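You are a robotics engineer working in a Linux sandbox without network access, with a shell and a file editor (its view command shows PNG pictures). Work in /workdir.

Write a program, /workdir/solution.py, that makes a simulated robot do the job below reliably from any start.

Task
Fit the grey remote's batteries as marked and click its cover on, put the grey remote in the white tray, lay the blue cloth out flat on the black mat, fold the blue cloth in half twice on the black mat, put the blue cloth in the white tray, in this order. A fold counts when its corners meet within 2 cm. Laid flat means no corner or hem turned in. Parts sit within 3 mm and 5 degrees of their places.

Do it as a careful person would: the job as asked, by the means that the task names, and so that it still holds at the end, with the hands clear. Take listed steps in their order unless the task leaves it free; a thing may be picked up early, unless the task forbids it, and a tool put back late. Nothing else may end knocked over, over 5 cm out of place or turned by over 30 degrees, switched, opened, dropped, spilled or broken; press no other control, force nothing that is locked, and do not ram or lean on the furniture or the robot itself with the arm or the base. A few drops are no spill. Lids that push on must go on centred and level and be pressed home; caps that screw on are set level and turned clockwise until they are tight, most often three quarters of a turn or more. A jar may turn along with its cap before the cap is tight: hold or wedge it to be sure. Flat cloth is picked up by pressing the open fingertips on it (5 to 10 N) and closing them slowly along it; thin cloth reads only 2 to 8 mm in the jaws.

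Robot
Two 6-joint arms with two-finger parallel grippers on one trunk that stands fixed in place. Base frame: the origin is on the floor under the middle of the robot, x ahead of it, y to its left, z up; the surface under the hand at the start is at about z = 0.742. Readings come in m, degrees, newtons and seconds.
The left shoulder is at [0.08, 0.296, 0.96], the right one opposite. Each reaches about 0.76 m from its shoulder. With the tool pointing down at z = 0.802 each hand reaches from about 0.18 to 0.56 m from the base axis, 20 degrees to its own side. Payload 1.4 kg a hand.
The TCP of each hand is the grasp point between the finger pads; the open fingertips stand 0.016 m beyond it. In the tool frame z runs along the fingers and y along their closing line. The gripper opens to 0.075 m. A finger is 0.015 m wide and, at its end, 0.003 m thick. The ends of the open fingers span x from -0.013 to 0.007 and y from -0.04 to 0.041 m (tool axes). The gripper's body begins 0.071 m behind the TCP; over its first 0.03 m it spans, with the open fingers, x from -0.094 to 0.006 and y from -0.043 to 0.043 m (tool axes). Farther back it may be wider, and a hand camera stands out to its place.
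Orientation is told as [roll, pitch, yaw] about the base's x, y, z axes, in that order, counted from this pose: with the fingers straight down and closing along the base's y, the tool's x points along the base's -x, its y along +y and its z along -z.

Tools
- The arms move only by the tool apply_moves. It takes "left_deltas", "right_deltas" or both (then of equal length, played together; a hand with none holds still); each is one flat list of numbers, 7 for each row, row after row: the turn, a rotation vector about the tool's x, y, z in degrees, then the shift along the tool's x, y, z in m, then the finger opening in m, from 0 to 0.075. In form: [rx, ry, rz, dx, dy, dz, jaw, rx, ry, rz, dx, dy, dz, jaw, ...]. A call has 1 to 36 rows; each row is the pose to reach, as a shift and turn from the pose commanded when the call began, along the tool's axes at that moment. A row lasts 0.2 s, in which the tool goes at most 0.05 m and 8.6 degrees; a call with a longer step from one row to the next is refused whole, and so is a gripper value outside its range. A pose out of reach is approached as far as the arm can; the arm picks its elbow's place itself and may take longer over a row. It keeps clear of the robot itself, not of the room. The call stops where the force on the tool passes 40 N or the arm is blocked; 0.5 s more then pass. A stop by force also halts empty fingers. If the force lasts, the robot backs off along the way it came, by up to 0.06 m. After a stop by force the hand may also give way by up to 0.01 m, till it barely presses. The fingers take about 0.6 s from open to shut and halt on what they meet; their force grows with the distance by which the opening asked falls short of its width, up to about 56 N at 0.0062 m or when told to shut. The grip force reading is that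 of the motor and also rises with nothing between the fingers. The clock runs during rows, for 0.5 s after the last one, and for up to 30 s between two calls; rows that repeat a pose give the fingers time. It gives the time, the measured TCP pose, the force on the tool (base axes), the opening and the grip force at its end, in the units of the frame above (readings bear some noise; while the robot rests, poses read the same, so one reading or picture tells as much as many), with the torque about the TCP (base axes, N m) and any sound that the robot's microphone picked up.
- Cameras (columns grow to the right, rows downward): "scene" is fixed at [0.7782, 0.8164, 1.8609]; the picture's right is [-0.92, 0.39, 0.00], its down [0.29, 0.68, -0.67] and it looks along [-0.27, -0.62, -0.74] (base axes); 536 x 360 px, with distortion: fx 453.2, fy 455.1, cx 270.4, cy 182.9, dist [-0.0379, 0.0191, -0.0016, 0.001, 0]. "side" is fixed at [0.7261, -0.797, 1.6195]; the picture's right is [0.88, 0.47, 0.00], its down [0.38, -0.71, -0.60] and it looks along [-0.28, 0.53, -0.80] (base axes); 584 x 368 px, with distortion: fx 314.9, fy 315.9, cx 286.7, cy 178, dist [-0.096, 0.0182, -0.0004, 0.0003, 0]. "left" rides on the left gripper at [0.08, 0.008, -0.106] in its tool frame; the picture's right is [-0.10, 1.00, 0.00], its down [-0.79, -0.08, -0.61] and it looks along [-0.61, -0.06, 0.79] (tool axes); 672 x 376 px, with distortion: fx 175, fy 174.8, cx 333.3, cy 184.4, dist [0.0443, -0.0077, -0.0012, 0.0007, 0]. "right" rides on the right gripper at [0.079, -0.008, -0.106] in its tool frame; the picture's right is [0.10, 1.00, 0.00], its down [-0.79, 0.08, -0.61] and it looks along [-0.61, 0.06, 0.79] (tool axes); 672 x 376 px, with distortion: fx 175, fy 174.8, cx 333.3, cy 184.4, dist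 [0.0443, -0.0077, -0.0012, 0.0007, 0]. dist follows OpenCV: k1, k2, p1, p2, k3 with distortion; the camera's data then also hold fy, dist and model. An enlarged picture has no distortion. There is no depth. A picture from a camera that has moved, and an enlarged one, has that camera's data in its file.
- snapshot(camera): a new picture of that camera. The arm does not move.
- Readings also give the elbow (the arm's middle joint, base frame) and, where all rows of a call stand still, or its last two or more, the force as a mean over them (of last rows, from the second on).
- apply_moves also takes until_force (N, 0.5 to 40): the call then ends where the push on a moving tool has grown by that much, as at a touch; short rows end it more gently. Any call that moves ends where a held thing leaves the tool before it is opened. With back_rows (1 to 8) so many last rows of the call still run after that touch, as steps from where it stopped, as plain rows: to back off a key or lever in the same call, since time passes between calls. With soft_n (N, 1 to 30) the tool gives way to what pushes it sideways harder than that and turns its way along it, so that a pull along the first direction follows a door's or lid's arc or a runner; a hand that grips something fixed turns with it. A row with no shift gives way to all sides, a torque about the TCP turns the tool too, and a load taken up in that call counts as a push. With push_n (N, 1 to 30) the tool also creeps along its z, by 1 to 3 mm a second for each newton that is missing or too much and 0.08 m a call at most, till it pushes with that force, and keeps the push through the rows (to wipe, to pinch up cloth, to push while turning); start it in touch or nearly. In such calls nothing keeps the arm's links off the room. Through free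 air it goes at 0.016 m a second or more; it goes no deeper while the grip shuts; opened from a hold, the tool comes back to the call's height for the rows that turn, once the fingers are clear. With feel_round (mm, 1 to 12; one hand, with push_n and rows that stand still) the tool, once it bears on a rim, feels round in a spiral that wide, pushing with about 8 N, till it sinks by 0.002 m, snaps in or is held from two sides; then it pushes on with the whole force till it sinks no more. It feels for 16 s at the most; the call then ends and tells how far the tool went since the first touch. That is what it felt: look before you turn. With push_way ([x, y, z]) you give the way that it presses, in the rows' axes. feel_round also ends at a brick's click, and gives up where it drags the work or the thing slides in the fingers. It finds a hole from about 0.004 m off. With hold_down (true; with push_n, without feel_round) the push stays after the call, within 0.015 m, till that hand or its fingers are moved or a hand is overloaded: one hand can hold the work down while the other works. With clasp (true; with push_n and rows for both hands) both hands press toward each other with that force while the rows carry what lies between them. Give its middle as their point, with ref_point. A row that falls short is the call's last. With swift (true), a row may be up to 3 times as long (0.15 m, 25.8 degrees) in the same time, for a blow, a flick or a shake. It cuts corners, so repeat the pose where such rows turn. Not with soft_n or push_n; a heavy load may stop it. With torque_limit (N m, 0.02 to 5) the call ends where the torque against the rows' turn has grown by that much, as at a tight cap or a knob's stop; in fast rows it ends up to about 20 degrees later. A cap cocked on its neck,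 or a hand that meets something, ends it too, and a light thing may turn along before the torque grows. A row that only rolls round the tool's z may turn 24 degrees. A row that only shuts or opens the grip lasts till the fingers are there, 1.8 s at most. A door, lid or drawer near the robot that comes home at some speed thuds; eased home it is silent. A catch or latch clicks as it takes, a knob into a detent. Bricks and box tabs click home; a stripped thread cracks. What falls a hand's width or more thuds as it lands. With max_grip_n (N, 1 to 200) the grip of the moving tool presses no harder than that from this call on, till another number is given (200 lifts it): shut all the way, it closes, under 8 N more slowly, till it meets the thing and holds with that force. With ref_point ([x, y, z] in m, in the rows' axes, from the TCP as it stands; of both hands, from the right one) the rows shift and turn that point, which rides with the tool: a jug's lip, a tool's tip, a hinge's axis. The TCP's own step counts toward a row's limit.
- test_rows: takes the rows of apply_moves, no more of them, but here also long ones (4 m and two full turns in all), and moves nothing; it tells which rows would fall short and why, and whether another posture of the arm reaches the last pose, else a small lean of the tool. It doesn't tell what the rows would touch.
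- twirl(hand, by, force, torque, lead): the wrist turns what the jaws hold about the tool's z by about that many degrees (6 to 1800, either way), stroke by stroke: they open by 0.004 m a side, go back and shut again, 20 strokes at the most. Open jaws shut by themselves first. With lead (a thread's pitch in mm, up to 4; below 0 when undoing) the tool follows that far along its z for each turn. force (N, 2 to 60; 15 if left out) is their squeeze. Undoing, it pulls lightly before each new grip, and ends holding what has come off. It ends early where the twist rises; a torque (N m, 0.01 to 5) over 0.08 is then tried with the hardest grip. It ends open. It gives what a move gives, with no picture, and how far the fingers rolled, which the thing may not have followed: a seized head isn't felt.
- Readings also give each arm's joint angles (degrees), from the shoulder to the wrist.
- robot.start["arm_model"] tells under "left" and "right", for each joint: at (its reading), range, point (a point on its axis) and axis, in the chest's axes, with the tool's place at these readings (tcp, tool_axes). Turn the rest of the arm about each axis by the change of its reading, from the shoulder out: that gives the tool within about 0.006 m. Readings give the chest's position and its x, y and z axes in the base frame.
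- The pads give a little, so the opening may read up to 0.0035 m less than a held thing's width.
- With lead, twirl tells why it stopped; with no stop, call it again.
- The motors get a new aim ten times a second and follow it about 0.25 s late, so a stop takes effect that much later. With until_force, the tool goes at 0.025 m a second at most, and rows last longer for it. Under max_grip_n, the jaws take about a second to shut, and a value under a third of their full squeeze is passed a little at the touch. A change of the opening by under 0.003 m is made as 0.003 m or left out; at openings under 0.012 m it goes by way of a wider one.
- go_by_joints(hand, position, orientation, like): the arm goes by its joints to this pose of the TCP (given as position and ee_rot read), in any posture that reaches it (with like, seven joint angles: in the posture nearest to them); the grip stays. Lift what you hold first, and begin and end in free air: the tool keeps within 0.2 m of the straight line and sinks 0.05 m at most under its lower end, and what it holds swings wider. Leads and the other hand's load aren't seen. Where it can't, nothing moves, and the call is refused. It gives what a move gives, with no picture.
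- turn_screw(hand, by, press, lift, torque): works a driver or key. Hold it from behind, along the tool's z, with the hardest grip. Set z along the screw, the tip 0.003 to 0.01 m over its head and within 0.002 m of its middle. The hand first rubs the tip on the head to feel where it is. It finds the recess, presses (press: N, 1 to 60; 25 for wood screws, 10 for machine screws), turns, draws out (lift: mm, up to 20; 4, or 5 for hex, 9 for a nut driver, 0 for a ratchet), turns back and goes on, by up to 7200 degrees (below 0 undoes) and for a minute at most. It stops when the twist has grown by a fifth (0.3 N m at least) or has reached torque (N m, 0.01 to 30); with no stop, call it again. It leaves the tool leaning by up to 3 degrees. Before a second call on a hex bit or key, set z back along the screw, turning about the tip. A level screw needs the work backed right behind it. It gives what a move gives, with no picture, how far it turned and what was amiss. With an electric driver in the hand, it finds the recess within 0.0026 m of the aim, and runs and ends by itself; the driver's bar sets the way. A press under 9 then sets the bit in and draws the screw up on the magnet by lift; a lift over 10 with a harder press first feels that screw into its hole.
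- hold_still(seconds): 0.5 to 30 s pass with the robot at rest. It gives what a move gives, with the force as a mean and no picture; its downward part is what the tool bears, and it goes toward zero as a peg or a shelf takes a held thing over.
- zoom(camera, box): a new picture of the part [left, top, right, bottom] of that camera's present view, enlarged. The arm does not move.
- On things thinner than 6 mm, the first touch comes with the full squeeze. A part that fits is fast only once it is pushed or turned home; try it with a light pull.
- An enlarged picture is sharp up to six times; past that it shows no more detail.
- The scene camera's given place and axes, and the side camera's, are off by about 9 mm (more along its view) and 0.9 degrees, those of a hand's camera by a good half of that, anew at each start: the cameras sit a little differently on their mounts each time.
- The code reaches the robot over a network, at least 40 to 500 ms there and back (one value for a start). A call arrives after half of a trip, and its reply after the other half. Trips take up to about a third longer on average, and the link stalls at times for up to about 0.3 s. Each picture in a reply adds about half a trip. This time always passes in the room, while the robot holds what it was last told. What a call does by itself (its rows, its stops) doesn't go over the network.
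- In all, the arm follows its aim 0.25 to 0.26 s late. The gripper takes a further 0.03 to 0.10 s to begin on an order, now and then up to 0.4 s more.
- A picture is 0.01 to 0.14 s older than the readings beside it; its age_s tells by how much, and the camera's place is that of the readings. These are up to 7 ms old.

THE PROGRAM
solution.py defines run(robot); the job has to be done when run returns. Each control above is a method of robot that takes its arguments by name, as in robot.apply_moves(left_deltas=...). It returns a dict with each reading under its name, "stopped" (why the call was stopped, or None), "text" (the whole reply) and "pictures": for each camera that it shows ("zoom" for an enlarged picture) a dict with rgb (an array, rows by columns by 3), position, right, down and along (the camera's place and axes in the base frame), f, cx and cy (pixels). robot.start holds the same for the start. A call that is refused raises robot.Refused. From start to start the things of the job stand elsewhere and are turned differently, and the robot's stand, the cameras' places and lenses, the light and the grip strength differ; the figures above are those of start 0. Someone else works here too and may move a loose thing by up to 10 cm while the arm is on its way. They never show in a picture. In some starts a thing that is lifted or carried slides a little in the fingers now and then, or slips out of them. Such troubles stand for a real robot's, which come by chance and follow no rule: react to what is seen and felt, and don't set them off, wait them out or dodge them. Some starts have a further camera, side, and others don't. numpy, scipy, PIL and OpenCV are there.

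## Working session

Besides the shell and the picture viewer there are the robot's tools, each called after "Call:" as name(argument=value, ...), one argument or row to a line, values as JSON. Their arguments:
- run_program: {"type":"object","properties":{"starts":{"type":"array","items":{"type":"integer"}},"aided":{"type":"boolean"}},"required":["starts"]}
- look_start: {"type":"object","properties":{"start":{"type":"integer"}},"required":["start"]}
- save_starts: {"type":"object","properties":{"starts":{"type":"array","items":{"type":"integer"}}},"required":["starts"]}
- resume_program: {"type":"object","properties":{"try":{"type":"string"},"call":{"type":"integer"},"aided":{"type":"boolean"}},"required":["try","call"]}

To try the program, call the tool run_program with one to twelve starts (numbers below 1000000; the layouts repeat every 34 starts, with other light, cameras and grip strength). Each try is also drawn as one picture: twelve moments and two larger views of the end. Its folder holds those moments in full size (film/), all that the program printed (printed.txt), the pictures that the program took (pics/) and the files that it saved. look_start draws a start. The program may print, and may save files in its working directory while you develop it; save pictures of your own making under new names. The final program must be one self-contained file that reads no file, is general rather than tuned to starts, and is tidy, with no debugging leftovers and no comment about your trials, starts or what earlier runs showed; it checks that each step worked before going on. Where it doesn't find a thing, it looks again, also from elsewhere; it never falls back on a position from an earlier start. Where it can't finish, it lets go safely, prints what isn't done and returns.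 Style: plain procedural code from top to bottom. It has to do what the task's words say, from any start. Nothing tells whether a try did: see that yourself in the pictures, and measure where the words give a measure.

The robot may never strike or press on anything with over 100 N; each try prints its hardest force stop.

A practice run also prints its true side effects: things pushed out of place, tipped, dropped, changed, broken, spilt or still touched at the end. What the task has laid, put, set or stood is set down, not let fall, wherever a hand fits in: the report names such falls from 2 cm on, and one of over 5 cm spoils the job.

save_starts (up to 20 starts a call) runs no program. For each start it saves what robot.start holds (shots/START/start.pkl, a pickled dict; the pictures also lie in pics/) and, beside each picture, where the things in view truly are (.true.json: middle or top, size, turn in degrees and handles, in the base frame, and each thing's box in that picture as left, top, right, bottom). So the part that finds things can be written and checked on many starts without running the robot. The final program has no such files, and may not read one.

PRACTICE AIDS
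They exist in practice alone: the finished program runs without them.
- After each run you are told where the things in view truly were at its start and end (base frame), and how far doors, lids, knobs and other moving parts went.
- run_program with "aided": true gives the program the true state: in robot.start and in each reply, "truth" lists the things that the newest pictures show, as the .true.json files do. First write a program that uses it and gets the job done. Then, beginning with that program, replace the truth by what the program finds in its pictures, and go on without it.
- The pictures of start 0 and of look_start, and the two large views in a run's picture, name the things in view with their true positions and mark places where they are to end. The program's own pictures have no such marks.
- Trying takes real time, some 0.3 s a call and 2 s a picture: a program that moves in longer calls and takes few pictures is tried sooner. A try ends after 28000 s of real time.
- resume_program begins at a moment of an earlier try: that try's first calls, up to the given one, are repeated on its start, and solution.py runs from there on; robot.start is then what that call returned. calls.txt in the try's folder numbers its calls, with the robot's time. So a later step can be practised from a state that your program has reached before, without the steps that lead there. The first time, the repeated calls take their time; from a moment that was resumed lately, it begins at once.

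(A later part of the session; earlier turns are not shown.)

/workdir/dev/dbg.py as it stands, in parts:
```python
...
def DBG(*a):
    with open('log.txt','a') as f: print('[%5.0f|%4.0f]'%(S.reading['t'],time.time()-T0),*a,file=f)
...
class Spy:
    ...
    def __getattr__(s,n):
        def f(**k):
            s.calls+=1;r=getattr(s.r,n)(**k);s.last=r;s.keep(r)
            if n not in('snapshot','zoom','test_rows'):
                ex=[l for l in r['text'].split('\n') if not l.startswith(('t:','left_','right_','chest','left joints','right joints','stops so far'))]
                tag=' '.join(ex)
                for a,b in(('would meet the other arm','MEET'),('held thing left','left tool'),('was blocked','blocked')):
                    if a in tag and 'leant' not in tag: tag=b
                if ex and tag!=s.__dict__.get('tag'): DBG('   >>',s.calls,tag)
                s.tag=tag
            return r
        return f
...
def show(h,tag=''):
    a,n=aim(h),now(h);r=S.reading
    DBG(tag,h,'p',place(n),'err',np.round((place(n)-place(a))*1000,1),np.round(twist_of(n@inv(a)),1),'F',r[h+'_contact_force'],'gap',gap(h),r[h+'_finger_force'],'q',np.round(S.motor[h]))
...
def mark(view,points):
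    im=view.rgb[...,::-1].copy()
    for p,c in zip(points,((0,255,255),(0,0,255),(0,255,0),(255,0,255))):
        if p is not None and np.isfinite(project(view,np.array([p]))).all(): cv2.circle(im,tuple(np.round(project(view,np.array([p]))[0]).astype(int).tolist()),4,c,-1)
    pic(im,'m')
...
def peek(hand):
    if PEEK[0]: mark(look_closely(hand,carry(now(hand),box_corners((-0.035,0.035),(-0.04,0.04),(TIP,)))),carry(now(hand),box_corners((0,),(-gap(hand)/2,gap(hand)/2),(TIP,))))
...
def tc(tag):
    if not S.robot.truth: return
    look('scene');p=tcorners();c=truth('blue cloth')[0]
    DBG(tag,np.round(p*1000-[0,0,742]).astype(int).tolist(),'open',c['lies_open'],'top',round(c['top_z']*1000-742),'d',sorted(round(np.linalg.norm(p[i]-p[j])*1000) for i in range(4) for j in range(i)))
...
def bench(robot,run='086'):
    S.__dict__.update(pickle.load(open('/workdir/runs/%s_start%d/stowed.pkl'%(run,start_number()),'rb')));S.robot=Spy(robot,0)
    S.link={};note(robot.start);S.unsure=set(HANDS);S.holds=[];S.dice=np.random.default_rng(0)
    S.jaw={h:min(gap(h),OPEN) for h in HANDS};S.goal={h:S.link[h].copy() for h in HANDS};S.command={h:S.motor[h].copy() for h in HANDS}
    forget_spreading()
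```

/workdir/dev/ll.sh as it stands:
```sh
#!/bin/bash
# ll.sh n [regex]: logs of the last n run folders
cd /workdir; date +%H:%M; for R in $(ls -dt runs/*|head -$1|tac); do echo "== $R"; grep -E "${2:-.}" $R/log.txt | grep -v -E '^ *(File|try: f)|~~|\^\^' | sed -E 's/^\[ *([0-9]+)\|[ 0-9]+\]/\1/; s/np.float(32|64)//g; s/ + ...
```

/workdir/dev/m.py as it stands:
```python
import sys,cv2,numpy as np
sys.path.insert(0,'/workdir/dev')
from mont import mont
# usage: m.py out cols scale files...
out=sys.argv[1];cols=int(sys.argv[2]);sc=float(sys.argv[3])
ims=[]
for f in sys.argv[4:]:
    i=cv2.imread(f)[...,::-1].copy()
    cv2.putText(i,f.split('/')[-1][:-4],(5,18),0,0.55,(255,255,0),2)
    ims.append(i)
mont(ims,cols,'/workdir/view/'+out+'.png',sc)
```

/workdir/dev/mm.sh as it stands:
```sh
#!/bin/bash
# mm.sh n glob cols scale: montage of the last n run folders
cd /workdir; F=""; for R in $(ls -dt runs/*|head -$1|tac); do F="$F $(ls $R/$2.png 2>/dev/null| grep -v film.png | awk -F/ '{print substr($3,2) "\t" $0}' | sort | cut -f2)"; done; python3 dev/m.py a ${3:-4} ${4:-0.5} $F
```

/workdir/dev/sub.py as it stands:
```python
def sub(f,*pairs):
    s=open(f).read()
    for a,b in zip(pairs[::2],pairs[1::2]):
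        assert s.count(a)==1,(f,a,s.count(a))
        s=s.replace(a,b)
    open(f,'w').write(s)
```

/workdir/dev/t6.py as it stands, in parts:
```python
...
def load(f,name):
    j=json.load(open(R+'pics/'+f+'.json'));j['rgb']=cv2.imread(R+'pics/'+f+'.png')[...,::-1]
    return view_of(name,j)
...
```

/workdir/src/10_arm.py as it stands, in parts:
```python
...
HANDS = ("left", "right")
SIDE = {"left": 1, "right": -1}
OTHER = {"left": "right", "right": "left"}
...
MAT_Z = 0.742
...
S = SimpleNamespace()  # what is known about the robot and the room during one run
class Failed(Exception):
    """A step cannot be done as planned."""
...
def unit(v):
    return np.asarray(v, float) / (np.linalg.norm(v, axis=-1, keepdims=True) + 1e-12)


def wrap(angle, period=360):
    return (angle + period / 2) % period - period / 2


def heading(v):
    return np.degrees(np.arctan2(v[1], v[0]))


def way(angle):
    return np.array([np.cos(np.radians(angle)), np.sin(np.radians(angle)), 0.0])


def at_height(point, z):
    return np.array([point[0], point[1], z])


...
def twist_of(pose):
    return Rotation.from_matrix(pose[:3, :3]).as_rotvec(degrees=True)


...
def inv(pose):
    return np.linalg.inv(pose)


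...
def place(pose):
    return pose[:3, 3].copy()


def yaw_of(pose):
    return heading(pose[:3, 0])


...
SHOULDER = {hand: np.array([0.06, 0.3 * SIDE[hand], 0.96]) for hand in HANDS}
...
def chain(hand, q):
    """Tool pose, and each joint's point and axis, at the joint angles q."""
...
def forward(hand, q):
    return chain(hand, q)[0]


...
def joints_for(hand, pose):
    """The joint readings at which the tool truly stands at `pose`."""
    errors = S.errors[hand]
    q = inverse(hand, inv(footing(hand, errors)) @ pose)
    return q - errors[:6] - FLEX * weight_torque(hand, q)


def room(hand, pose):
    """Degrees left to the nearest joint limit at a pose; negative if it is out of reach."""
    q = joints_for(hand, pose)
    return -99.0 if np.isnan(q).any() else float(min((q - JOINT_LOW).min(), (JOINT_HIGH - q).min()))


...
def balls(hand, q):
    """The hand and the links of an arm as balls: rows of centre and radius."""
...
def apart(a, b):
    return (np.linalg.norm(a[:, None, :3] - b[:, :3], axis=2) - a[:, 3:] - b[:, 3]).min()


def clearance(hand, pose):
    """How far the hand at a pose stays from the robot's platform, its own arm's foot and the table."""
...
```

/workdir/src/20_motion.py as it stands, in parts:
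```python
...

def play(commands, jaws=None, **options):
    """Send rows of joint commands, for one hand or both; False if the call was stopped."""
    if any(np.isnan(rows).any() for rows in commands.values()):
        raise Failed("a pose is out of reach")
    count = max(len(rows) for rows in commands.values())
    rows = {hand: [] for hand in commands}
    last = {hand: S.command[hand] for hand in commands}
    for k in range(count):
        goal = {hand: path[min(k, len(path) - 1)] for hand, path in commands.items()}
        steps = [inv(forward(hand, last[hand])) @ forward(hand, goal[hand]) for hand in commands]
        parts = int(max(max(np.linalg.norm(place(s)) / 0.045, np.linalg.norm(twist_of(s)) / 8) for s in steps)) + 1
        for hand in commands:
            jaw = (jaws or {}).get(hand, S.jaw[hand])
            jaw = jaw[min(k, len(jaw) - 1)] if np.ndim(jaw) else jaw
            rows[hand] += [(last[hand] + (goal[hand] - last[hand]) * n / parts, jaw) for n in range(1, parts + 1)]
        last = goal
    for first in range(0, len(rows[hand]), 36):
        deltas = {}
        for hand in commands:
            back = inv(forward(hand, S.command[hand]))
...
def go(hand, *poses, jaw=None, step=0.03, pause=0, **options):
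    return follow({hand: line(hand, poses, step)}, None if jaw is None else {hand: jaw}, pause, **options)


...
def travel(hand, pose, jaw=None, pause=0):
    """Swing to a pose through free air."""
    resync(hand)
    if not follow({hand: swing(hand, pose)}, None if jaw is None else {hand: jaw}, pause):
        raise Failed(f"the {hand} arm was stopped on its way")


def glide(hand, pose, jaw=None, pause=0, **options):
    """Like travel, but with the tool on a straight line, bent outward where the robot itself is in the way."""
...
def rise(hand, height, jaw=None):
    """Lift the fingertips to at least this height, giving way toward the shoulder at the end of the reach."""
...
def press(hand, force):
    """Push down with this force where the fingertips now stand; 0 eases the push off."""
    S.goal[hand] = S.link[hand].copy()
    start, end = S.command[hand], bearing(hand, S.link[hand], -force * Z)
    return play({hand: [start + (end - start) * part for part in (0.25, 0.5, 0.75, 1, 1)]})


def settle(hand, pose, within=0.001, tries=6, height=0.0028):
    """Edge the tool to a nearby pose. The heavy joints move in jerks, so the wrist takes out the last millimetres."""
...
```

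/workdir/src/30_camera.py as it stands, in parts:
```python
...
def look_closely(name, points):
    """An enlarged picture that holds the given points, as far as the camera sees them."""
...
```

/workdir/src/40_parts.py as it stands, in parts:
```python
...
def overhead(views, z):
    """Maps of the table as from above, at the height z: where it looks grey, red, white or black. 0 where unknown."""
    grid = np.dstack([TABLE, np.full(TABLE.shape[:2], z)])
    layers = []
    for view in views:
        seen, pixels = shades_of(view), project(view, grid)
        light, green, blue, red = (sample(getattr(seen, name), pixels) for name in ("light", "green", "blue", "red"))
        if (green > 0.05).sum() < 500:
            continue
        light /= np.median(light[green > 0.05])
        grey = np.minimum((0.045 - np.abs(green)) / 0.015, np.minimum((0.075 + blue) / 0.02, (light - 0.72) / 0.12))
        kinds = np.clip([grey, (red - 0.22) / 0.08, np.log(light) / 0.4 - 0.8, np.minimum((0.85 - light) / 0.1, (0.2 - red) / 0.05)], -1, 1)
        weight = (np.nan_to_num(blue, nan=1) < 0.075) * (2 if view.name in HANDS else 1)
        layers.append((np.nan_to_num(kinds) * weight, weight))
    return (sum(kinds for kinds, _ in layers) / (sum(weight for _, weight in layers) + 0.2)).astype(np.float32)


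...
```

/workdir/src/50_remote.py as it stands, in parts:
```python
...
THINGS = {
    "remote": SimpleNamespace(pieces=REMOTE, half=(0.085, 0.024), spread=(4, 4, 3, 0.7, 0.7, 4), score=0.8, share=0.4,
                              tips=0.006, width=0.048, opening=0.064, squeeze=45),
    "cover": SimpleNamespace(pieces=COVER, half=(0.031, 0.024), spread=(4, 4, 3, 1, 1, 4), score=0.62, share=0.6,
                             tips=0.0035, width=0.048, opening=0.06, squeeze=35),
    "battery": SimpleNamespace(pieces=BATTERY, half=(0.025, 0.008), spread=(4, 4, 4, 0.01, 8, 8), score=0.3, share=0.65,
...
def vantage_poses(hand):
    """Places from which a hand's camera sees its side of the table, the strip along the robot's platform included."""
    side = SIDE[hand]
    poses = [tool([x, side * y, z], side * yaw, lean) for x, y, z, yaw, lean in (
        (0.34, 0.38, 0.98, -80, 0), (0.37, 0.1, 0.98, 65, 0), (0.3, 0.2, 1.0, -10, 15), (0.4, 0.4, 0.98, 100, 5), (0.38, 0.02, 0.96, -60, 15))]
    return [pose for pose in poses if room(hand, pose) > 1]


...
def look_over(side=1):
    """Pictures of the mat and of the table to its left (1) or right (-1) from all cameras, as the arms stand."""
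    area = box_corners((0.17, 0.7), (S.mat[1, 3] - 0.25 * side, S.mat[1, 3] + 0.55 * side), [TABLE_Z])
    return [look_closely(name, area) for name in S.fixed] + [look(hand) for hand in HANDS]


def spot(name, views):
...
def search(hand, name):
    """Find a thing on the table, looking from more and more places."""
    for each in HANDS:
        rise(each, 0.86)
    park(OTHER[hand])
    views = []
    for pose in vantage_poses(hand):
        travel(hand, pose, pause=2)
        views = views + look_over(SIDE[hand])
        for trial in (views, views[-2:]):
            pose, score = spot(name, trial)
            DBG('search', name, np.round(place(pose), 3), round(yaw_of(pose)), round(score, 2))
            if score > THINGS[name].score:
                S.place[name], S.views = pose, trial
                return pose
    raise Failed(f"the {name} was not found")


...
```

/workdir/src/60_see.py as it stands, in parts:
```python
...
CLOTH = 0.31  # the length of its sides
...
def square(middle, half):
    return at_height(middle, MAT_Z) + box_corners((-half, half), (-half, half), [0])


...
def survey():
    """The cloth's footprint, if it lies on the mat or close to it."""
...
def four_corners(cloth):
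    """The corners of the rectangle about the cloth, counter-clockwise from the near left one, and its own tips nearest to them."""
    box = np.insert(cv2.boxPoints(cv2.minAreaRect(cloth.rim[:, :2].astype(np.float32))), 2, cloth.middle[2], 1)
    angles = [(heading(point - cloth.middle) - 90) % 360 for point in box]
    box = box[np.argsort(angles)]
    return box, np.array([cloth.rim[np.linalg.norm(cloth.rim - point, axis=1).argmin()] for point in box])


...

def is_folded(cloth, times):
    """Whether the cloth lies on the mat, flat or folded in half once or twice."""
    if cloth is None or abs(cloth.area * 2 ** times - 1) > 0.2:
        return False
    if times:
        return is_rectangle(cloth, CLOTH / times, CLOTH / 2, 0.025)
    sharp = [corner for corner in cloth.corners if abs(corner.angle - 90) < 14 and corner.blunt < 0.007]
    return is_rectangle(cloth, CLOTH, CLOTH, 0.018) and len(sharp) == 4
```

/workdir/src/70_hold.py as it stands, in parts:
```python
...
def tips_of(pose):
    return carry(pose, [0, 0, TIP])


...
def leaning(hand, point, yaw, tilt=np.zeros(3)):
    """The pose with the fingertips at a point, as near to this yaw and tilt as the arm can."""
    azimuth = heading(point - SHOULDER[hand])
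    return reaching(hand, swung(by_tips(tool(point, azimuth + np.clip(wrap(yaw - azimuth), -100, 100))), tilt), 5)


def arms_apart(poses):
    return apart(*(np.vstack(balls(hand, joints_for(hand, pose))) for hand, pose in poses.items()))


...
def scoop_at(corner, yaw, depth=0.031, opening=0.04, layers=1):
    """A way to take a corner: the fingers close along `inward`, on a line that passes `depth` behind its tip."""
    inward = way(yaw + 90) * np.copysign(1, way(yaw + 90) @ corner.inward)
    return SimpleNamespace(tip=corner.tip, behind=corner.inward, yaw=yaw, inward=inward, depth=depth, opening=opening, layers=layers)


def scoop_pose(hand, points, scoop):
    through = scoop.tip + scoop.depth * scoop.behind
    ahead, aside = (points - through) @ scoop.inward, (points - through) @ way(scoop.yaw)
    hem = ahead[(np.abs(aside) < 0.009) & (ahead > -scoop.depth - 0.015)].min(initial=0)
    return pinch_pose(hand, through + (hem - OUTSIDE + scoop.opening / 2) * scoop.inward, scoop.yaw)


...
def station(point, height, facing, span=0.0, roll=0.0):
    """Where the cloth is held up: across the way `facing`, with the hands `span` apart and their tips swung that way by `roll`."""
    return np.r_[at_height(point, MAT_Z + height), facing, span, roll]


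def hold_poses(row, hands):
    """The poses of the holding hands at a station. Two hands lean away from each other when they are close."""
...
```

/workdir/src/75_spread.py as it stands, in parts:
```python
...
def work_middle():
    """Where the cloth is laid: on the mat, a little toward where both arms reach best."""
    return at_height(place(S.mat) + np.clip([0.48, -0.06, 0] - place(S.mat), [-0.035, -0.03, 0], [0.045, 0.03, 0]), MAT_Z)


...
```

View /workdir/view/a.png

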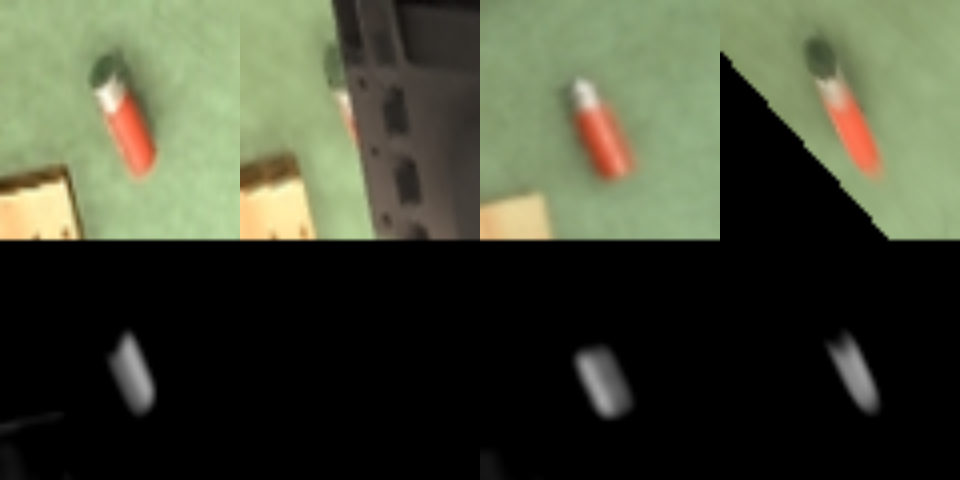

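```bash
cd /workdir; cat > dev/hd.py <<'E'
import sys,glob,pickle,json
exec(''.join(open(f).read() for f in sorted(glob.glob('/workdir/src/[1-8]*.py'))))
exec(open('/workdir/dev/dbg.py').read())
E
cat > dev/t7.py <<'E'
exec(open('/workdir/dev/hd.py').read())
for st in (9,0,22,18):
    S.__dict__.update(pickle.load(open(f'/workdir/runs/086_start{st}/stowed.pkl','rb')))
    print(st,place(S.mat),work_middle(),place(S.place['tray']),yaw_of(S.place['tray']))
    end=work_middle()-(CLOTH/2-.018)*X
    for span in (.256,.21):
      for al,h,r in((.05,.06,20),(.025,.034,30),(.012,.02,35),(0,.008,40)):
        ps=hold_poses(station(end+al*X,h,0,span,r),HANDS);p=ps['right'];q=joints_for('right',p)
        b,l=balls('right',q)
        print(span,h,np.round(q),'lean',round(np.degrees(np.arccos(-p[2,2]))),'clear %.3f'%clearance('right',p),'self %.3f'%apart(b,l[:10]),'apart %.3f'%arms_apart(ps),chain('right',q)[1][3:5].round(3).tolist())
E
OMP_NUM_THREADS=1 python3 dev/t7.py; grep -i -E "force|hardest|touch|struck|side" runs/086_start9/printed.txt | head; ls runs/086_start9/film
```

```text
9 [ 0.4772 -0.1895  0.742 ] [ 0.48   -0.1595  0.742 ] [ 0.4931 -0.5379  0.7405] 179.5077356890259
0.256 0.06 [ 10.  14. 132.  16.  90. -79.] lean 20 clear 0.080 self 0.176 apart 0.070 [[0.325, -0.252, 1.045], [0.347, -0.248, 0.974]]
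0.256 0.034 [ 13.  13. 151. -11.  93. -77.] lean 30 clear 0.046 self 0.136 apart 0.069 [[0.26, -0.255, 1.0], [0.293, -0.248, 0.934]]
0.256 0.02 [ 14.  16. 159. -27.  95. -77.] lean 35 clear 0.027 self 0.114 apart 0.068 [[0.228, -0.257, 0.975], [0.267, -0.248, 0.912]]
0.256 0.008 [ 16.  24. 166. -47.  97. -76.] lean 40 clear 0.011 self 0.097 apart 0.067 [[0.199, -0.26, 0.95], [0.242, -0.248, 0.891]]
0.21 0.06 [  7.  13. 134.  14.  76. -80.] lean 26 clear 0.078 self 0.174 apart 0.070 [[0.322, -0.268, 1.046], [0.347, -0.265, 0.976]]
0.21 0.034 [  9.  11. 152. -13.  79. -77.] lean 34 clear 0.043 self 0.131 apart 0.067 [[0.256, -0.27, 1.001], [0.292, -0.265, 0.937]]
0.21 0.02 [ 10.  15. 161. -31.  80. -76.] lean 39 clear 0.025 self 0.109 apart 0.065 [[0.224, -0.271, 0.975], [0.265, -0.264, 0.914]]
0.21 0.008 [ 12.  24. 168. -52.  82. -75.] lean 43 clear 0.009 self 0.092 apart 0.063 [[0.194, -0.273, 0.949], [0.241, -0.263, 0.893]]
0 [ 0.4834 -0.0879  0.742 ] [ 0.48  -0.06   0.742] [ 0.5177 -0.4727  0.7423] -159.58429574811663
0.256 0.06 [ 29.  17. 127.  17.  95. -63.] lean 20 clear 0.084 self 0.191 apart 0.077 [[0.314, -0.16, 1.047], [0.335, -0.149, 0.977]]
0.256 0.034 [ 35.  16. 143.  -7. 102. -60.] lean 30 clear 0.050 self 0.160 apart 0.075 [[0.253, -0.166, 1.004], [0.281, -0.147, 0.938]]
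0.256 0.02 [ 38.  19. 150. -20. 107. -58.] lean 35 clear 0.032 self 0.145 apart 0.074 [[0.225, -0.17, 0.979], [0.254, -0.146, 0.915]]
0.256 0.008 [ 42.  24. 156. -33. 112. -56.] lean 40 clear 0.016 self 0.134 apart 0.073 [[0.199, -0.173, 0.956], [0.229, -0.146, 0.894]]
0.21 0.06 [ 26.  14. 131.   9.  83. -64.] lean 26 clear 0.082 self 0.186 apart 0.077 [[0.306, -0.181, 1.046], [0.334, -0.167, 0.979]]
0.21 0.034 [ 32.  14. 148. -16.  91. -60.] lean 34 clear 0.049 self 0.151 apart 0.073 [[0.244, -0.186, 1.002], [0.279, -0.164, 0.94]]
0.21 0.02 [ 35.  18. 155. -31.  95. -58.] lean 39 clear 0.031 self 0.135 apart 0.070 [[0.215, -0.189, 0.976], [0.252, -0.163, 0.918]]
0.21 0.008 [ 40.  24. 160. -46. 101. -56.] lean 43 clear 0.015 self 0.122 apart 0.068 [[0.189, -0.193, 0.951], [0.227, -0.161, 0.896]]
22 [ 0.5334 -0.0721  0.742 ] [ 0.4984 -0.06    0.742 ] [ 0.5088 -0.465   0.7425] 165.91710829957856
0.256 0.06 [ 26.  16. 128.  13.  96. -62.] lean 20 clear 0.087 self 0.192 apart 0.062 [[0.317, -0.175, 1.049], [0.342, -0.162, 0.98]]
0.256 0.034 [ 31.  15. 145. -11. 102. -59.] lean 30 clear 0.054 self 0.158 apart 0.059 [[0.255, -0.181, 1.005], [0.287, -0.162, 0.942]]
0.256 0.02 [ 35.  18. 152. -25. 106. -57.] lean 35 clear 0.036 self 0.141 apart 0.058 [[0.226, -0.185, 0.981], [0.26, -0.161, 0.92]]
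0.256 0.008 [ 38.  23. 158. -39. 111. -55.] lean 40 clear 0.020 self 0.128 apart 0.057 [[0.199, -0.189, 0.957], [0.235, -0.161, 0.899]]
0.21 0.06 [ 23.  14. 132.   7.  83. -62.] lean 26 clear 0.085 self 0.187 apart 0.063 [[0.31, -0.194, 1.048], [0.341, -0.181, 0.983]]
0.21 0.034 [ 28.  13. 149. -19.  90. -59.] lean 34 clear 0.052 self 0.149 apart 0.059 [[0.247, -0.2, 1.003], [0.286, -0.179, 0.944]]
0.21 0.02 [ 32.  16. 157. -34.  94. -57.] lean 39 clear 0.034 self 0.131 apart 0.056 [[0.217, -0.204, 0.978], [0.259, -0.178, 0.922]]
0.21 0.008 [ 35.  23. 162. -51.  99. -55.] lean 43 clear 0.018 self 0.117 apart 0.054 [[0.19, -0.208, 0.953], [0.233, -0.177, 0.901]]
18 [ 0.3769 -0.1857  0.742 ] [ 0.4219 -0.1557  0.742 ] [ 0.3417 -0.5753  0.7416] -178.55533518538095
0.256 0.06 [ 14.  -1. 149.  11.  91. -79.] lean 20 clear 0.086 self 0.119 apart 0.071 [[0.25, -0.252, 1.049], [0.276, -0.245, 0.981]]
0.256 0.034 [ 19.  -3. 167. -15.  95. -75.] lean 30 clear 0.039 self 0.067 apart 0.070 [[0.185, -0.257, 1.005], [0.222, -0.244, 0.942]]
0.256 0.02 [ 19.   0. 168. -16.  95. -75.] lean 27 clear 0.028 self 0.064 apart 0.069 [[0.184, -0.256, 0.998], [0.217, -0.245, 0.933]]
0.256 0.008 [ 20.   3. 168. -16.  94. -74.] lean 24 clear 0.020 self 0.063 apart 0.069 [[0.184, -0.255, 0.991], [0.214, -0.245, 0.925]]
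0.21 0.06 [ 10.  -3. 150.   8.  77. -80.] lean 26 clear 0.085 self 0.115 apart 0.074 [[0.245, -0.268, 1.05], [0.276, -0.263, 0.983]]
0.21 0.034 [ 13.  -5. 169. -18.  81. -77.] lean 34 clear 0.038 self 0.061 apart 0.071 [[0.179, -0.272, 1.005], [0.22, -0.262, 0.945]]
0.21 0.02 [ 14.  -2. 170. -19.  80. -77.] lean 32 clear 0.028 self 0.058 apart 0.071 [[0.178, -0.272, 0.998], [0.216, -0.262, 0.935]]
0.21 0.008 [ 14.   1. 170. -20.  79. -77.] lean 29 clear 0.019 self 0.056 apart 0.072 [[0.178, -0.271, 0.992], [0.213, -0.263, 0.927]]
00_0s.png
01_60s.png
02_123s.png
03_197s.png
04_272s.png
05_387s.png
06_559s.png
07_632s.png
08_748s.png
09_873s.png
10_1004s.png
11_1163s.png
```

```bash
cd /workdir; cat > dev/t7.py <<'E'
exec(open('/workdir/dev/hd.py').read())
S.__dict__.update(pickle.load(open(f'/workdir/runs/086_start0/stowed.pkl','rb')))
for n,(a,b),(ya,yb) in ((11,(3,7),(-108,72)),(12,(3,6),(-111,69))):
    c=pickle.load(open(f'/workdir/runs/086_start0/s0{n}.sv','rb'))[0]
    sc={'left':scoop_at(c.corners[a],ya),'right':scoop_at(c.corners[b],yb)}
    ps={h:scoop_pose(h,c.points,sc[h]) for h in HANDS}
    tips=np.array([tips_of(ps[h]) for h in HANDS]);print(n,tips,np.linalg.norm(tips[0]-tips[1]),arms_apart(ps),[np.round(joints_for(h,ps[h])) for h in HANDS])
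    facing=heading(tips[0]-tips[1])-90
    st=station(np.maximum(tips.mean(0),[.33,-1,0]),.09,wrap(facing),.95*np.linalg.norm(tips[0]-tips[1]));hp=hold_poses(st,HANDS)
    print(st,arms_apart(hp),[np.round(joints_for(h,hp[h])) for h in HANDS],[clearance(h,hp[h]) for h in HANDS])
for x in(.48,.52,.56,.6,.643):
    hp=hold_poses(station([x,-.06,0],.335,0,.209),HANDS);print(x,round(arms_apart(hp),3),[np.round(joints_for(h,hp[h])) for h in HANDS])
E
OMP_NUM_THREADS=1 python3 dev/t7.py; sed -n 138,169p runs/086_start0/log.txt | cut -c1-180
```

```text
11 [[ 0.4958  0.0903  0.742 ]
 [ 0.4147 -0.1486  0.742 ]] 0.2522770476733409 0.060852315267899554 [array([ 29.,  63.,  60.,  59.,  87., -77.]), array([ 28.,  47.,  90.,  43.,  89., -45.])]
[  0.4552  -0.0291   0.832  -18.7531   0.2397   0.    ] 0.07979205602283666 [array([ 26.,  55.,  52.,  73.,  79., -81.]), array([ 26.,  33.,  91.,  50.,  83., -46.])] [np.float64(0.12249364426793341), np.float64(0.12413421697666327)]
12 [[ 0.5145  0.079   0.742 ]
 [ 0.4188 -0.1477  0.742 ]] 0.24604849369557485 0.05497593170391027 [array([ 29.,  69.,  47.,  65.,  87., -80.]), array([ 28.,  48.,  88.,  44.,  89., -42.])]
[  0.4666  -0.0343   0.832  -22.868    0.2337   0.    ] 0.08027120159580302 [array([ 26.,  64.,  35.,  82.,  77., -85.]), array([ 25.,  33.,  91.,  49.,  82., -43.])] [np.float64(0.12225469795302601), np.float64(0.12388760196596849)]
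0.48 0.119 [array([ 27.,  35.,  35.,  81.,  71., -59.]), array([ 17.,  25.,  49.,  82.,  72., -74.])]
0.52 0.124 [array([ 25.,  37.,  35.,  74.,  70., -61.]), array([ 15.,  34.,  36.,  83.,  72., -75.])]
0.56 0.129 [array([ 23.,  40.,  34.,  66.,  70., -63.]), array([ 14.,  37.,  34.,  76.,  72., -76.])]
0.6 0.134 [array([ 22.,  41.,  37.,  55.,  69., -64.]), array([ 13.,  39.,  37.,  66.,  72., -77.])]
0.643 0.137 [array([ 20.,  45.,  36.,  46.,  69., -65.]), array([ 12.,  42.,  36.,  57.,  72., -78.])]
[  846|1151]   now [[627, 87, 1], [327, 85, 1], [340, -219, 15], [632, -194, 10]] open 0.94 top 15 d [281, 293, 300, 305, 413, 420]
[  846|1151]   rect [294. 294. 300. 285.] fill 1.10 box [13. 17. 17. 12.]
[  846|1152] draw out left 2 -20 -1.64
[  868|1172]   nip left 0.04 gap 0.0024 in 1 up -4
[  889|1208] SURVEY 11 area 0.37 [(0, 55, 10), (1, 154, 4), (2, 138, 2), (3, 102, 2), (4, 129, 2), (5, 141, 1), (6, 147, 1), (7, 101, 3)]
[  889|1208]   now [[495, 110, 1], [456, -31, 4], [525, -241, 10], [512, -155, 21]] open 0.38 top 48 d [88, 137, 147, 221, 266, 352]
[  889|1208] pair 1.04 left [(3, -108), (7, 72)] stalls 0
[  910|1236]   nip left 0.04 gap 0.0024 in -1 up -3
[  929|1279]   nip right 0.04 gap 0.0024 in -5 up 0
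[  931|1288]    >> 552 blocked
[  932|1288] MISHAP an arm was stopped while it led the cloth
[  942|1301] SURVEY 12 area 0.34 [(0, 57, 10), (1, 140, 2), (2, 165, 17), (3, 101, 5), (4, 132, 5), (5, 150, 1), (6, 114, 1)]
[  942|1302]   now [[521, 110, 13], [459, -32, 6], [525, -241, 10], [500, -135, 13]] open 0.37 top 40 d [109, 111, 156, 219, 246, 351]
[  942|1302] pair 1.98 left [(3, -111), (6, 69)] stalls 1
[  963|1329]   nip left 0.04 gap 0.0027 in 2 up -4
[  982|1368]   nip right 0.04 gap 0.0021 in -7 up 0
[  984|1375]    >> 587 stopped in row 4 (right hand): the force on the tool passed its limit at 47 N (the readings are from after the stop); the commanded pose is now the measured 
[  985|1375] MISHAP an arm was stopped while it led the cloth
[  985|1379]    >> 588 blocked
[  996|1388] SURVEY 13 area 0.36 [(0, 62, 9), (1, 149, 4), (2, 150, 3), (3, 68, 7), (4, 141, 4), (5, 146, 1), (6, 122, 6)]
[  996|1388]   now [[531, 124, 7], [458, -31, 4], [525, -241, 10], [508, -131, 15]] open 0.38 top 40 d [111, 112, 171, 220, 255, 364]
[  996|1389] draw out left 3 -21 -1.52
[ 1017|1411]   nip left 0.04 gap 0.0018 in -0 up -3
[ 1037|1445] SURVEY 14 area 0.28 [(0, 69, 1), (1, 77, 6), (2, 138, 2), (3, 143, 5), (4, 104, 3)]
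[ 1037|1445]   now [[472, 112, 21], [446, -172, 19], [552, -199, 2], [551, -164, 18]] open 0.29 top 47 d [38, 105, 111, 285, 288, 322]
[ 1037|1445] pair 0.99 left [(1, -101), (4, 79)] stalls 0
[ 1057|1467]   nip left 0.04 gap 0.0024 in -0 up -3
[ 1077|1511]   nip right 0.04 gap 0.0039 in -4 up 2
[ 1083|1529]    span 0.209
[ 1083|1529]    toward 1
[ 1083|1535]    >> 646 blocked
[ 1086|1535] MISHAP an arm was stopped while it led the cloth
```

```bash
cd /workdir; python3 - <<'E'
import sys;sys.path.insert(0,'dev')
from sub import sub
sub('src/40_parts.py','(red - 0.22) / 0.08','(red - 0.16) / 0.08')
sub('src/50_remote.py','''    views = []
    for pose in vantage_poses(hand):
        travel(hand, pose, pause=2)
        views = views + look_over(SIDE[hand])
        for trial in (views, views[-2:]):
            pose, score = spot(name, trial)
            DBG('search', name, np.round(place(pose), 3), round(yaw_of(pose)), round(score, 2))
            if score > THINGS[name].score:
                S.place[name], S.views = pose, trial
                return pose
    raise Failed(f"the {name} was not found")
''','''    views, matches = [], []
    for pose in vantage_poses(hand):
        travel(hand, pose, pause=2)
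        views = views + look_over(SIDE[hand])
        for trial in (views, views[-2:]):
            matches.append((*spot(name, trial), trial))
            DBG('search', name, np.round(place(matches[-1][0]), 3), round(yaw_of(matches[-1][0])), round(matches[-1][1], 2))
            if matches[-1][1] > THINGS[name].score:
                S.place[name], _, S.views = matches[-1]
                return S.place[name]
    pose, score, S.views = max(matches, key=lambda match: match[1])
    if score < 0.6 * THINGS[name].score:
        raise Failed(f"the {name} was not found")
    S.place[name] = pose
    return pose
''')
sub('src/20_motion.py','''        steps = [inv(forward(hand, last[hand])) @ forward(hand, goal[hand]) for hand in commands]
        parts = int(max(max(np.linalg.norm(place(s)) / 0.045, np.linalg.norm(twist_of(s)) / 8) for s in steps)) + 1
''','''        parts = max(rows_needed(hand, last[hand], goal[hand]) for hand in commands)
''')
sub('src/20_motion.py','''def play(commands''','''def rows_needed(hand, start, end):
    """Into how many rows an even change of the joint angles must be cut."""
    for count in range(1, 200):
        poses = [forward(hand, q) for q in np.linspace(start, end, count + 1)]
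        steps = (inv(a) @ b for a, b in zip(poses, poses[1:]))
        if all(np.linalg.norm(place(step)) < 0.047 and np.linalg.norm(twist_of(step)) < 8.3 for step in steps):
            return count
    raise Failed("a pose is out of reach")


def play(commands''')
sub('src/60_see.py','''def is_folded(cloth, times):''','''def flaws(cloth):
    """The corners that an outspread cloth's hems point to, how far it falls short of each, and how far the hems stray from straight."""
    box, hems, stray = four_corners(cloth)[0], [], []
    for start, end in zip(box, np.roll(box, -1, 0)):
        inward = np.cross(Z, unit(end - start))
        along, depth = (cloth.rim - start) @ (end - start) / np.linalg.norm(end - start) ** 2, (cloth.rim - start) @ inward
        hem = (np.abs(along - 0.5) < 0.38) & (depth < 0.1)
        slope, offset = np.polyfit(along[hem], depth[hem], 1)
        hems.append((start + offset * inward, end - start + slope * inward))
        stray.append(np.abs(depth - offset - slope * along)[hem].max())
    corners = np.array([a + u * np.linalg.lstsq(np.column_stack([u, -v]), b - a, rcond=None)[0][0]
                        for (a, u), (b, v) in zip(np.roll(hems, 1, 0), hems)])
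    short = [((corner - cloth.rim) @ unit(corner - corners.mean(0))).min() for corner in corners]
    return corners, np.array(short), max(stray)


def is_folded(cloth, times):''')
sub('dev/dbg.py',"""                if ex and tag!=s.__dict__.get('tag'): DBG('   >>',s.calls,tag)
""","""                if ex and tag!=s.__dict__.get('tag'): DBG('   >>',s.calls,tag)
                if tag=='blocked' or 'passed its limit' in tag: DBG('   STOP',' '.join(ex)[:200],[(r[h+'_position'],r[h+'_contact_force'],r[h+'_ft_torque'],r[h+'_joint angles'],np.round(S.goal[h])) for h in HANDS])
""")
E
cat > dev/x1.py <<'E'
def slanted(hand, point, height, lean=40):
    out = heading(point - SHOULDER[hand])
    return leaning(hand, at_height(point, MAT_Z + height), out, lean * way(out))

def anchor(hand, point, force=8):
    rise(hand, MAT_Z + 0.06)
    glide(hand, slanted(hand, point, 0.06, 45), 0)
    go(hand, slanted(hand, point, 0.0, 45), step=0.008, pause=1)
    press(hand, force)

def iron(corner, middle):
    out = unit(at_height(corner - middle, 0))
    hand = "left" if out[1] > 0 else "right"
    azimuth = heading(corner - SHOULDER[hand])
    yaw = azimuth + wrap(heading(out) + 90 - azimuth, 180)
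    pose = lambda along, height: leaning(hand, at_height(corner + along * out, MAT_Z + height), yaw, P.lean * out)
    travel(hand, pose(-P.start, 0.08), 0, pause=1)
    for back in np.arange(0.11, 0.3, 0.02):
        d = arms_apart({hand: pose(-P.start, 0), OTHER[hand]: slanted(OTHER[hand], corner - back * out, 0, 45)})
        if d > 0.045: break
    DBG('iron', hand, round(yaw), round(back, 2), round(d, 3), room(hand, pose(0.01, 0)), np.degrees(np.arccos(-pose(0, 0)[2, 2])))
    mark(look_closely(hand, square(corner - 0.02 * out, 0.04)), [corner])
    anchor(OTHER[hand], corner - back * out)
    go(hand, pose(-P.start, 0.012), step=0.012, pause=1)
    settle(hand, pose(-P.start, 0.012), 0.002, 2, 0.004)
    go(hand, pose(-P.start, P.z), step=0.005, pause=1); show(hand, 'down'); peek(hand)
    go(hand, pose(-0.02, P.z), step=0.006); show(hand, 'mid'); peek(hand)
    go(hand, pose(0.015, P.z), step=0.006); show(hand, 'end')
    go(hand, pose(0.02, 0.03), pose(-P.start, 0.08), pause=1)
    mark(look_closely(hand, square(corner - 0.02 * out, 0.04)), [corner]); tc('ironed')
    press(OTHER[hand], 0)
    rise(OTHER[hand], MAT_Z + 0.08)
E
cat > dev/x.py <<'E'
P=SimpleNamespace(lean=0,start=.06,z=-.002)
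@guard
def run(robot):
    bench(robot)
    for k in (3,2):
        cloth=survey();tc('now');c,short,stray=flaws(cloth);DBG(np.round(short*1000),stray)
        iron(c[k],cloth.middle)
    cloth=survey();tc('now');c,short,stray=flaws(cloth);DBG(np.round(short*1000),stray)
E
dev/b.sh src/[1-9]*.py dev/dbg.py dev/x1.py dev/x.py
```

```text
(no output)
```

Call:
resume_program(
  try="086_start18",
  call=469,
  aided=true,
)

```text
start 18: the program ran to its end; ended at 889 s after 53 calls; force stops 0; side effects: none; picture: runs/093_start18/film.png
truly, at the start (base frame, m): grey remote middle [0.308, 0.123, 0.751], turned -86.0 degrees; red battery middle [0.226, 0.297, 0.747], turned -169.0 degrees; red battery middle [0.195, 0.137, 0.747], turned 93.0 degrees; battery cover middle [0.214, 0.052, 0.747], turned 23.0 degrees; white tray top [0.354, -0.569, 0.744], turned -89.0 degrees; blue cloth middle [0.554, 0.18, 0.759], its own corners [[0.432, 0.194, 0.748], [0.468, 0.107, 0.741], [0.625, 0.167, 0.744], [0.522, 0.231, 0.749]], 24% lying open; black mat top [0.386, -0.18, 0.742], turned -90.0 degrees; battery rest middle [0.203, 0.22, 0.745], turned -79.0 degrees
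truly, at the end (base frame, m): grey remote middle [0.249, -0.57, 0.755], turned -88.0 degrees; battery cover middle [0.247, -0.528, 0.761], turned 91.0 degrees; white tray top [0.354, -0.569, 0.744], turned -89.0 degrees; blue cloth middle [0.428, -0.142, 0.744], its own corners [[0.272, 0.007, 0.746], [0.272, -0.303, 0.743], [0.59, -0.295, 0.746], [0.562, -0.002, 0.743]], 97% lying open; black mat top [0.386, -0.18, 0.742], turned -90.0 degrees; white tray middle [0.354, -0.569, 0.752], turned -89.0 degrees; battery rest middle [0.203, 0.22, 0.745], turned -79.0 degrees
```

```bash
cd /workdir; dev/ll.sh 1; dev/mm.sh 1 '[ms]*' 4 0.6
```

```text
10:53
== runs/093_start18
819 SURVEY 1 area 1.00 [(0,90,2),(1,179,31),(2,103,4),(3,169,2),(4,81,3),(5,93,0)]
819 now [[258,-2,3],[258,-308,1],[573,-306,9],[553,-7,1]] open 0.98 top 20 d [295,300,306,315,422,437]
819 [-1. 4. 5. 16.] 0.008111924223611643
824 iron left -43 0.19 0.061 9.560089781735854 25.999999999955488
838 down left p [ 0.5173 -0.0333 0.7583] err [-0.9 1.6 3.6] [-0.1 0.3 -0. ] F [-0.5,-0.6,5.3] gap 0 9.3 q [ 35. 74. 37. 47. 89. -10.]
840 mid left p [ 0.539 -0.0171 0.7591] err [ -6. -11.3 4.5] [-1. 0.6 -0.4] F [-8.4,2.4,2.3] gap 0 9.6 q [ 32. 77. 32. 48. 89. -13.]
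843 end left p [0.568 0.0178 0.7617] err [-0.2 -2. 7.4] [-0.3 0.1 0.2] F [3.5,-1.2,-2.2] gap 0 9.7 q [ 28. 76. 34. 45. 90. -16.]
845 ironed [[263,2,4],[261,-307,1],[576,-298,8],[553,-8,1]] open 0.96 top 15 d [290,291,309,315,419,433]
853 SURVEY 6 area 1.00 [(0,92,3),(1,116,2),(2,78,2),(3,91,1)]
853 now [[263,2,4],[261,-307,1],[576,-298,8],[553,-8,1]] open 0.96 top 15 d [290,291,309,315,419,433]
853 [ 1. 2. 4. 13.] 0.0069705097309738315
859 iron right 46 0.19 0.061 9.151979254613352 4.999999999990285
871 down right p [ 0.5318 -0.2589 0.7563] err [-0.2 0.1 0.3] [ 0.2 -0.2 0. ] F [-1.3,-0.5,4.9] gap 0 0.1 q [ 9. 68. 50. 61. 90. -40.]
874 mid right p [ 0.5585 -0.2823 0.757 ] err [-1.8 4.3 1. ] [ 0.3 0.4 -0. ] F [-6.1,0.1,2] gap 0 0 q [ 6. 76. 33. 68. 90. -43.]
876 end right p [ 0.5844 -0.3077 0.7568] err [0.2 3.1 0.9] [ 0.4 0.1 -0.1] F [-4,-0.2,1] gap 0 0.2 q [ 3. 77. 31. 63. 90. -46.]
878 ironed [[263,2,4],[263,-308,1],[581,-301,4],[553,-8,1]] open 0.97 top 15 d [290,294,310,318,418,439]
886 SURVEY 11 area 1.01 [(0,86,1),(1,115,1),(2,81,1),(3,90,1)]
886 now [[263,2,4],[263,-308,1],[581,-301,4],[553,-8,1]] open 0.97 top 15 d [290,294,310,318,418,439]
886 [ 2. 4. -1. 12.] 0.00790738084450657
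```

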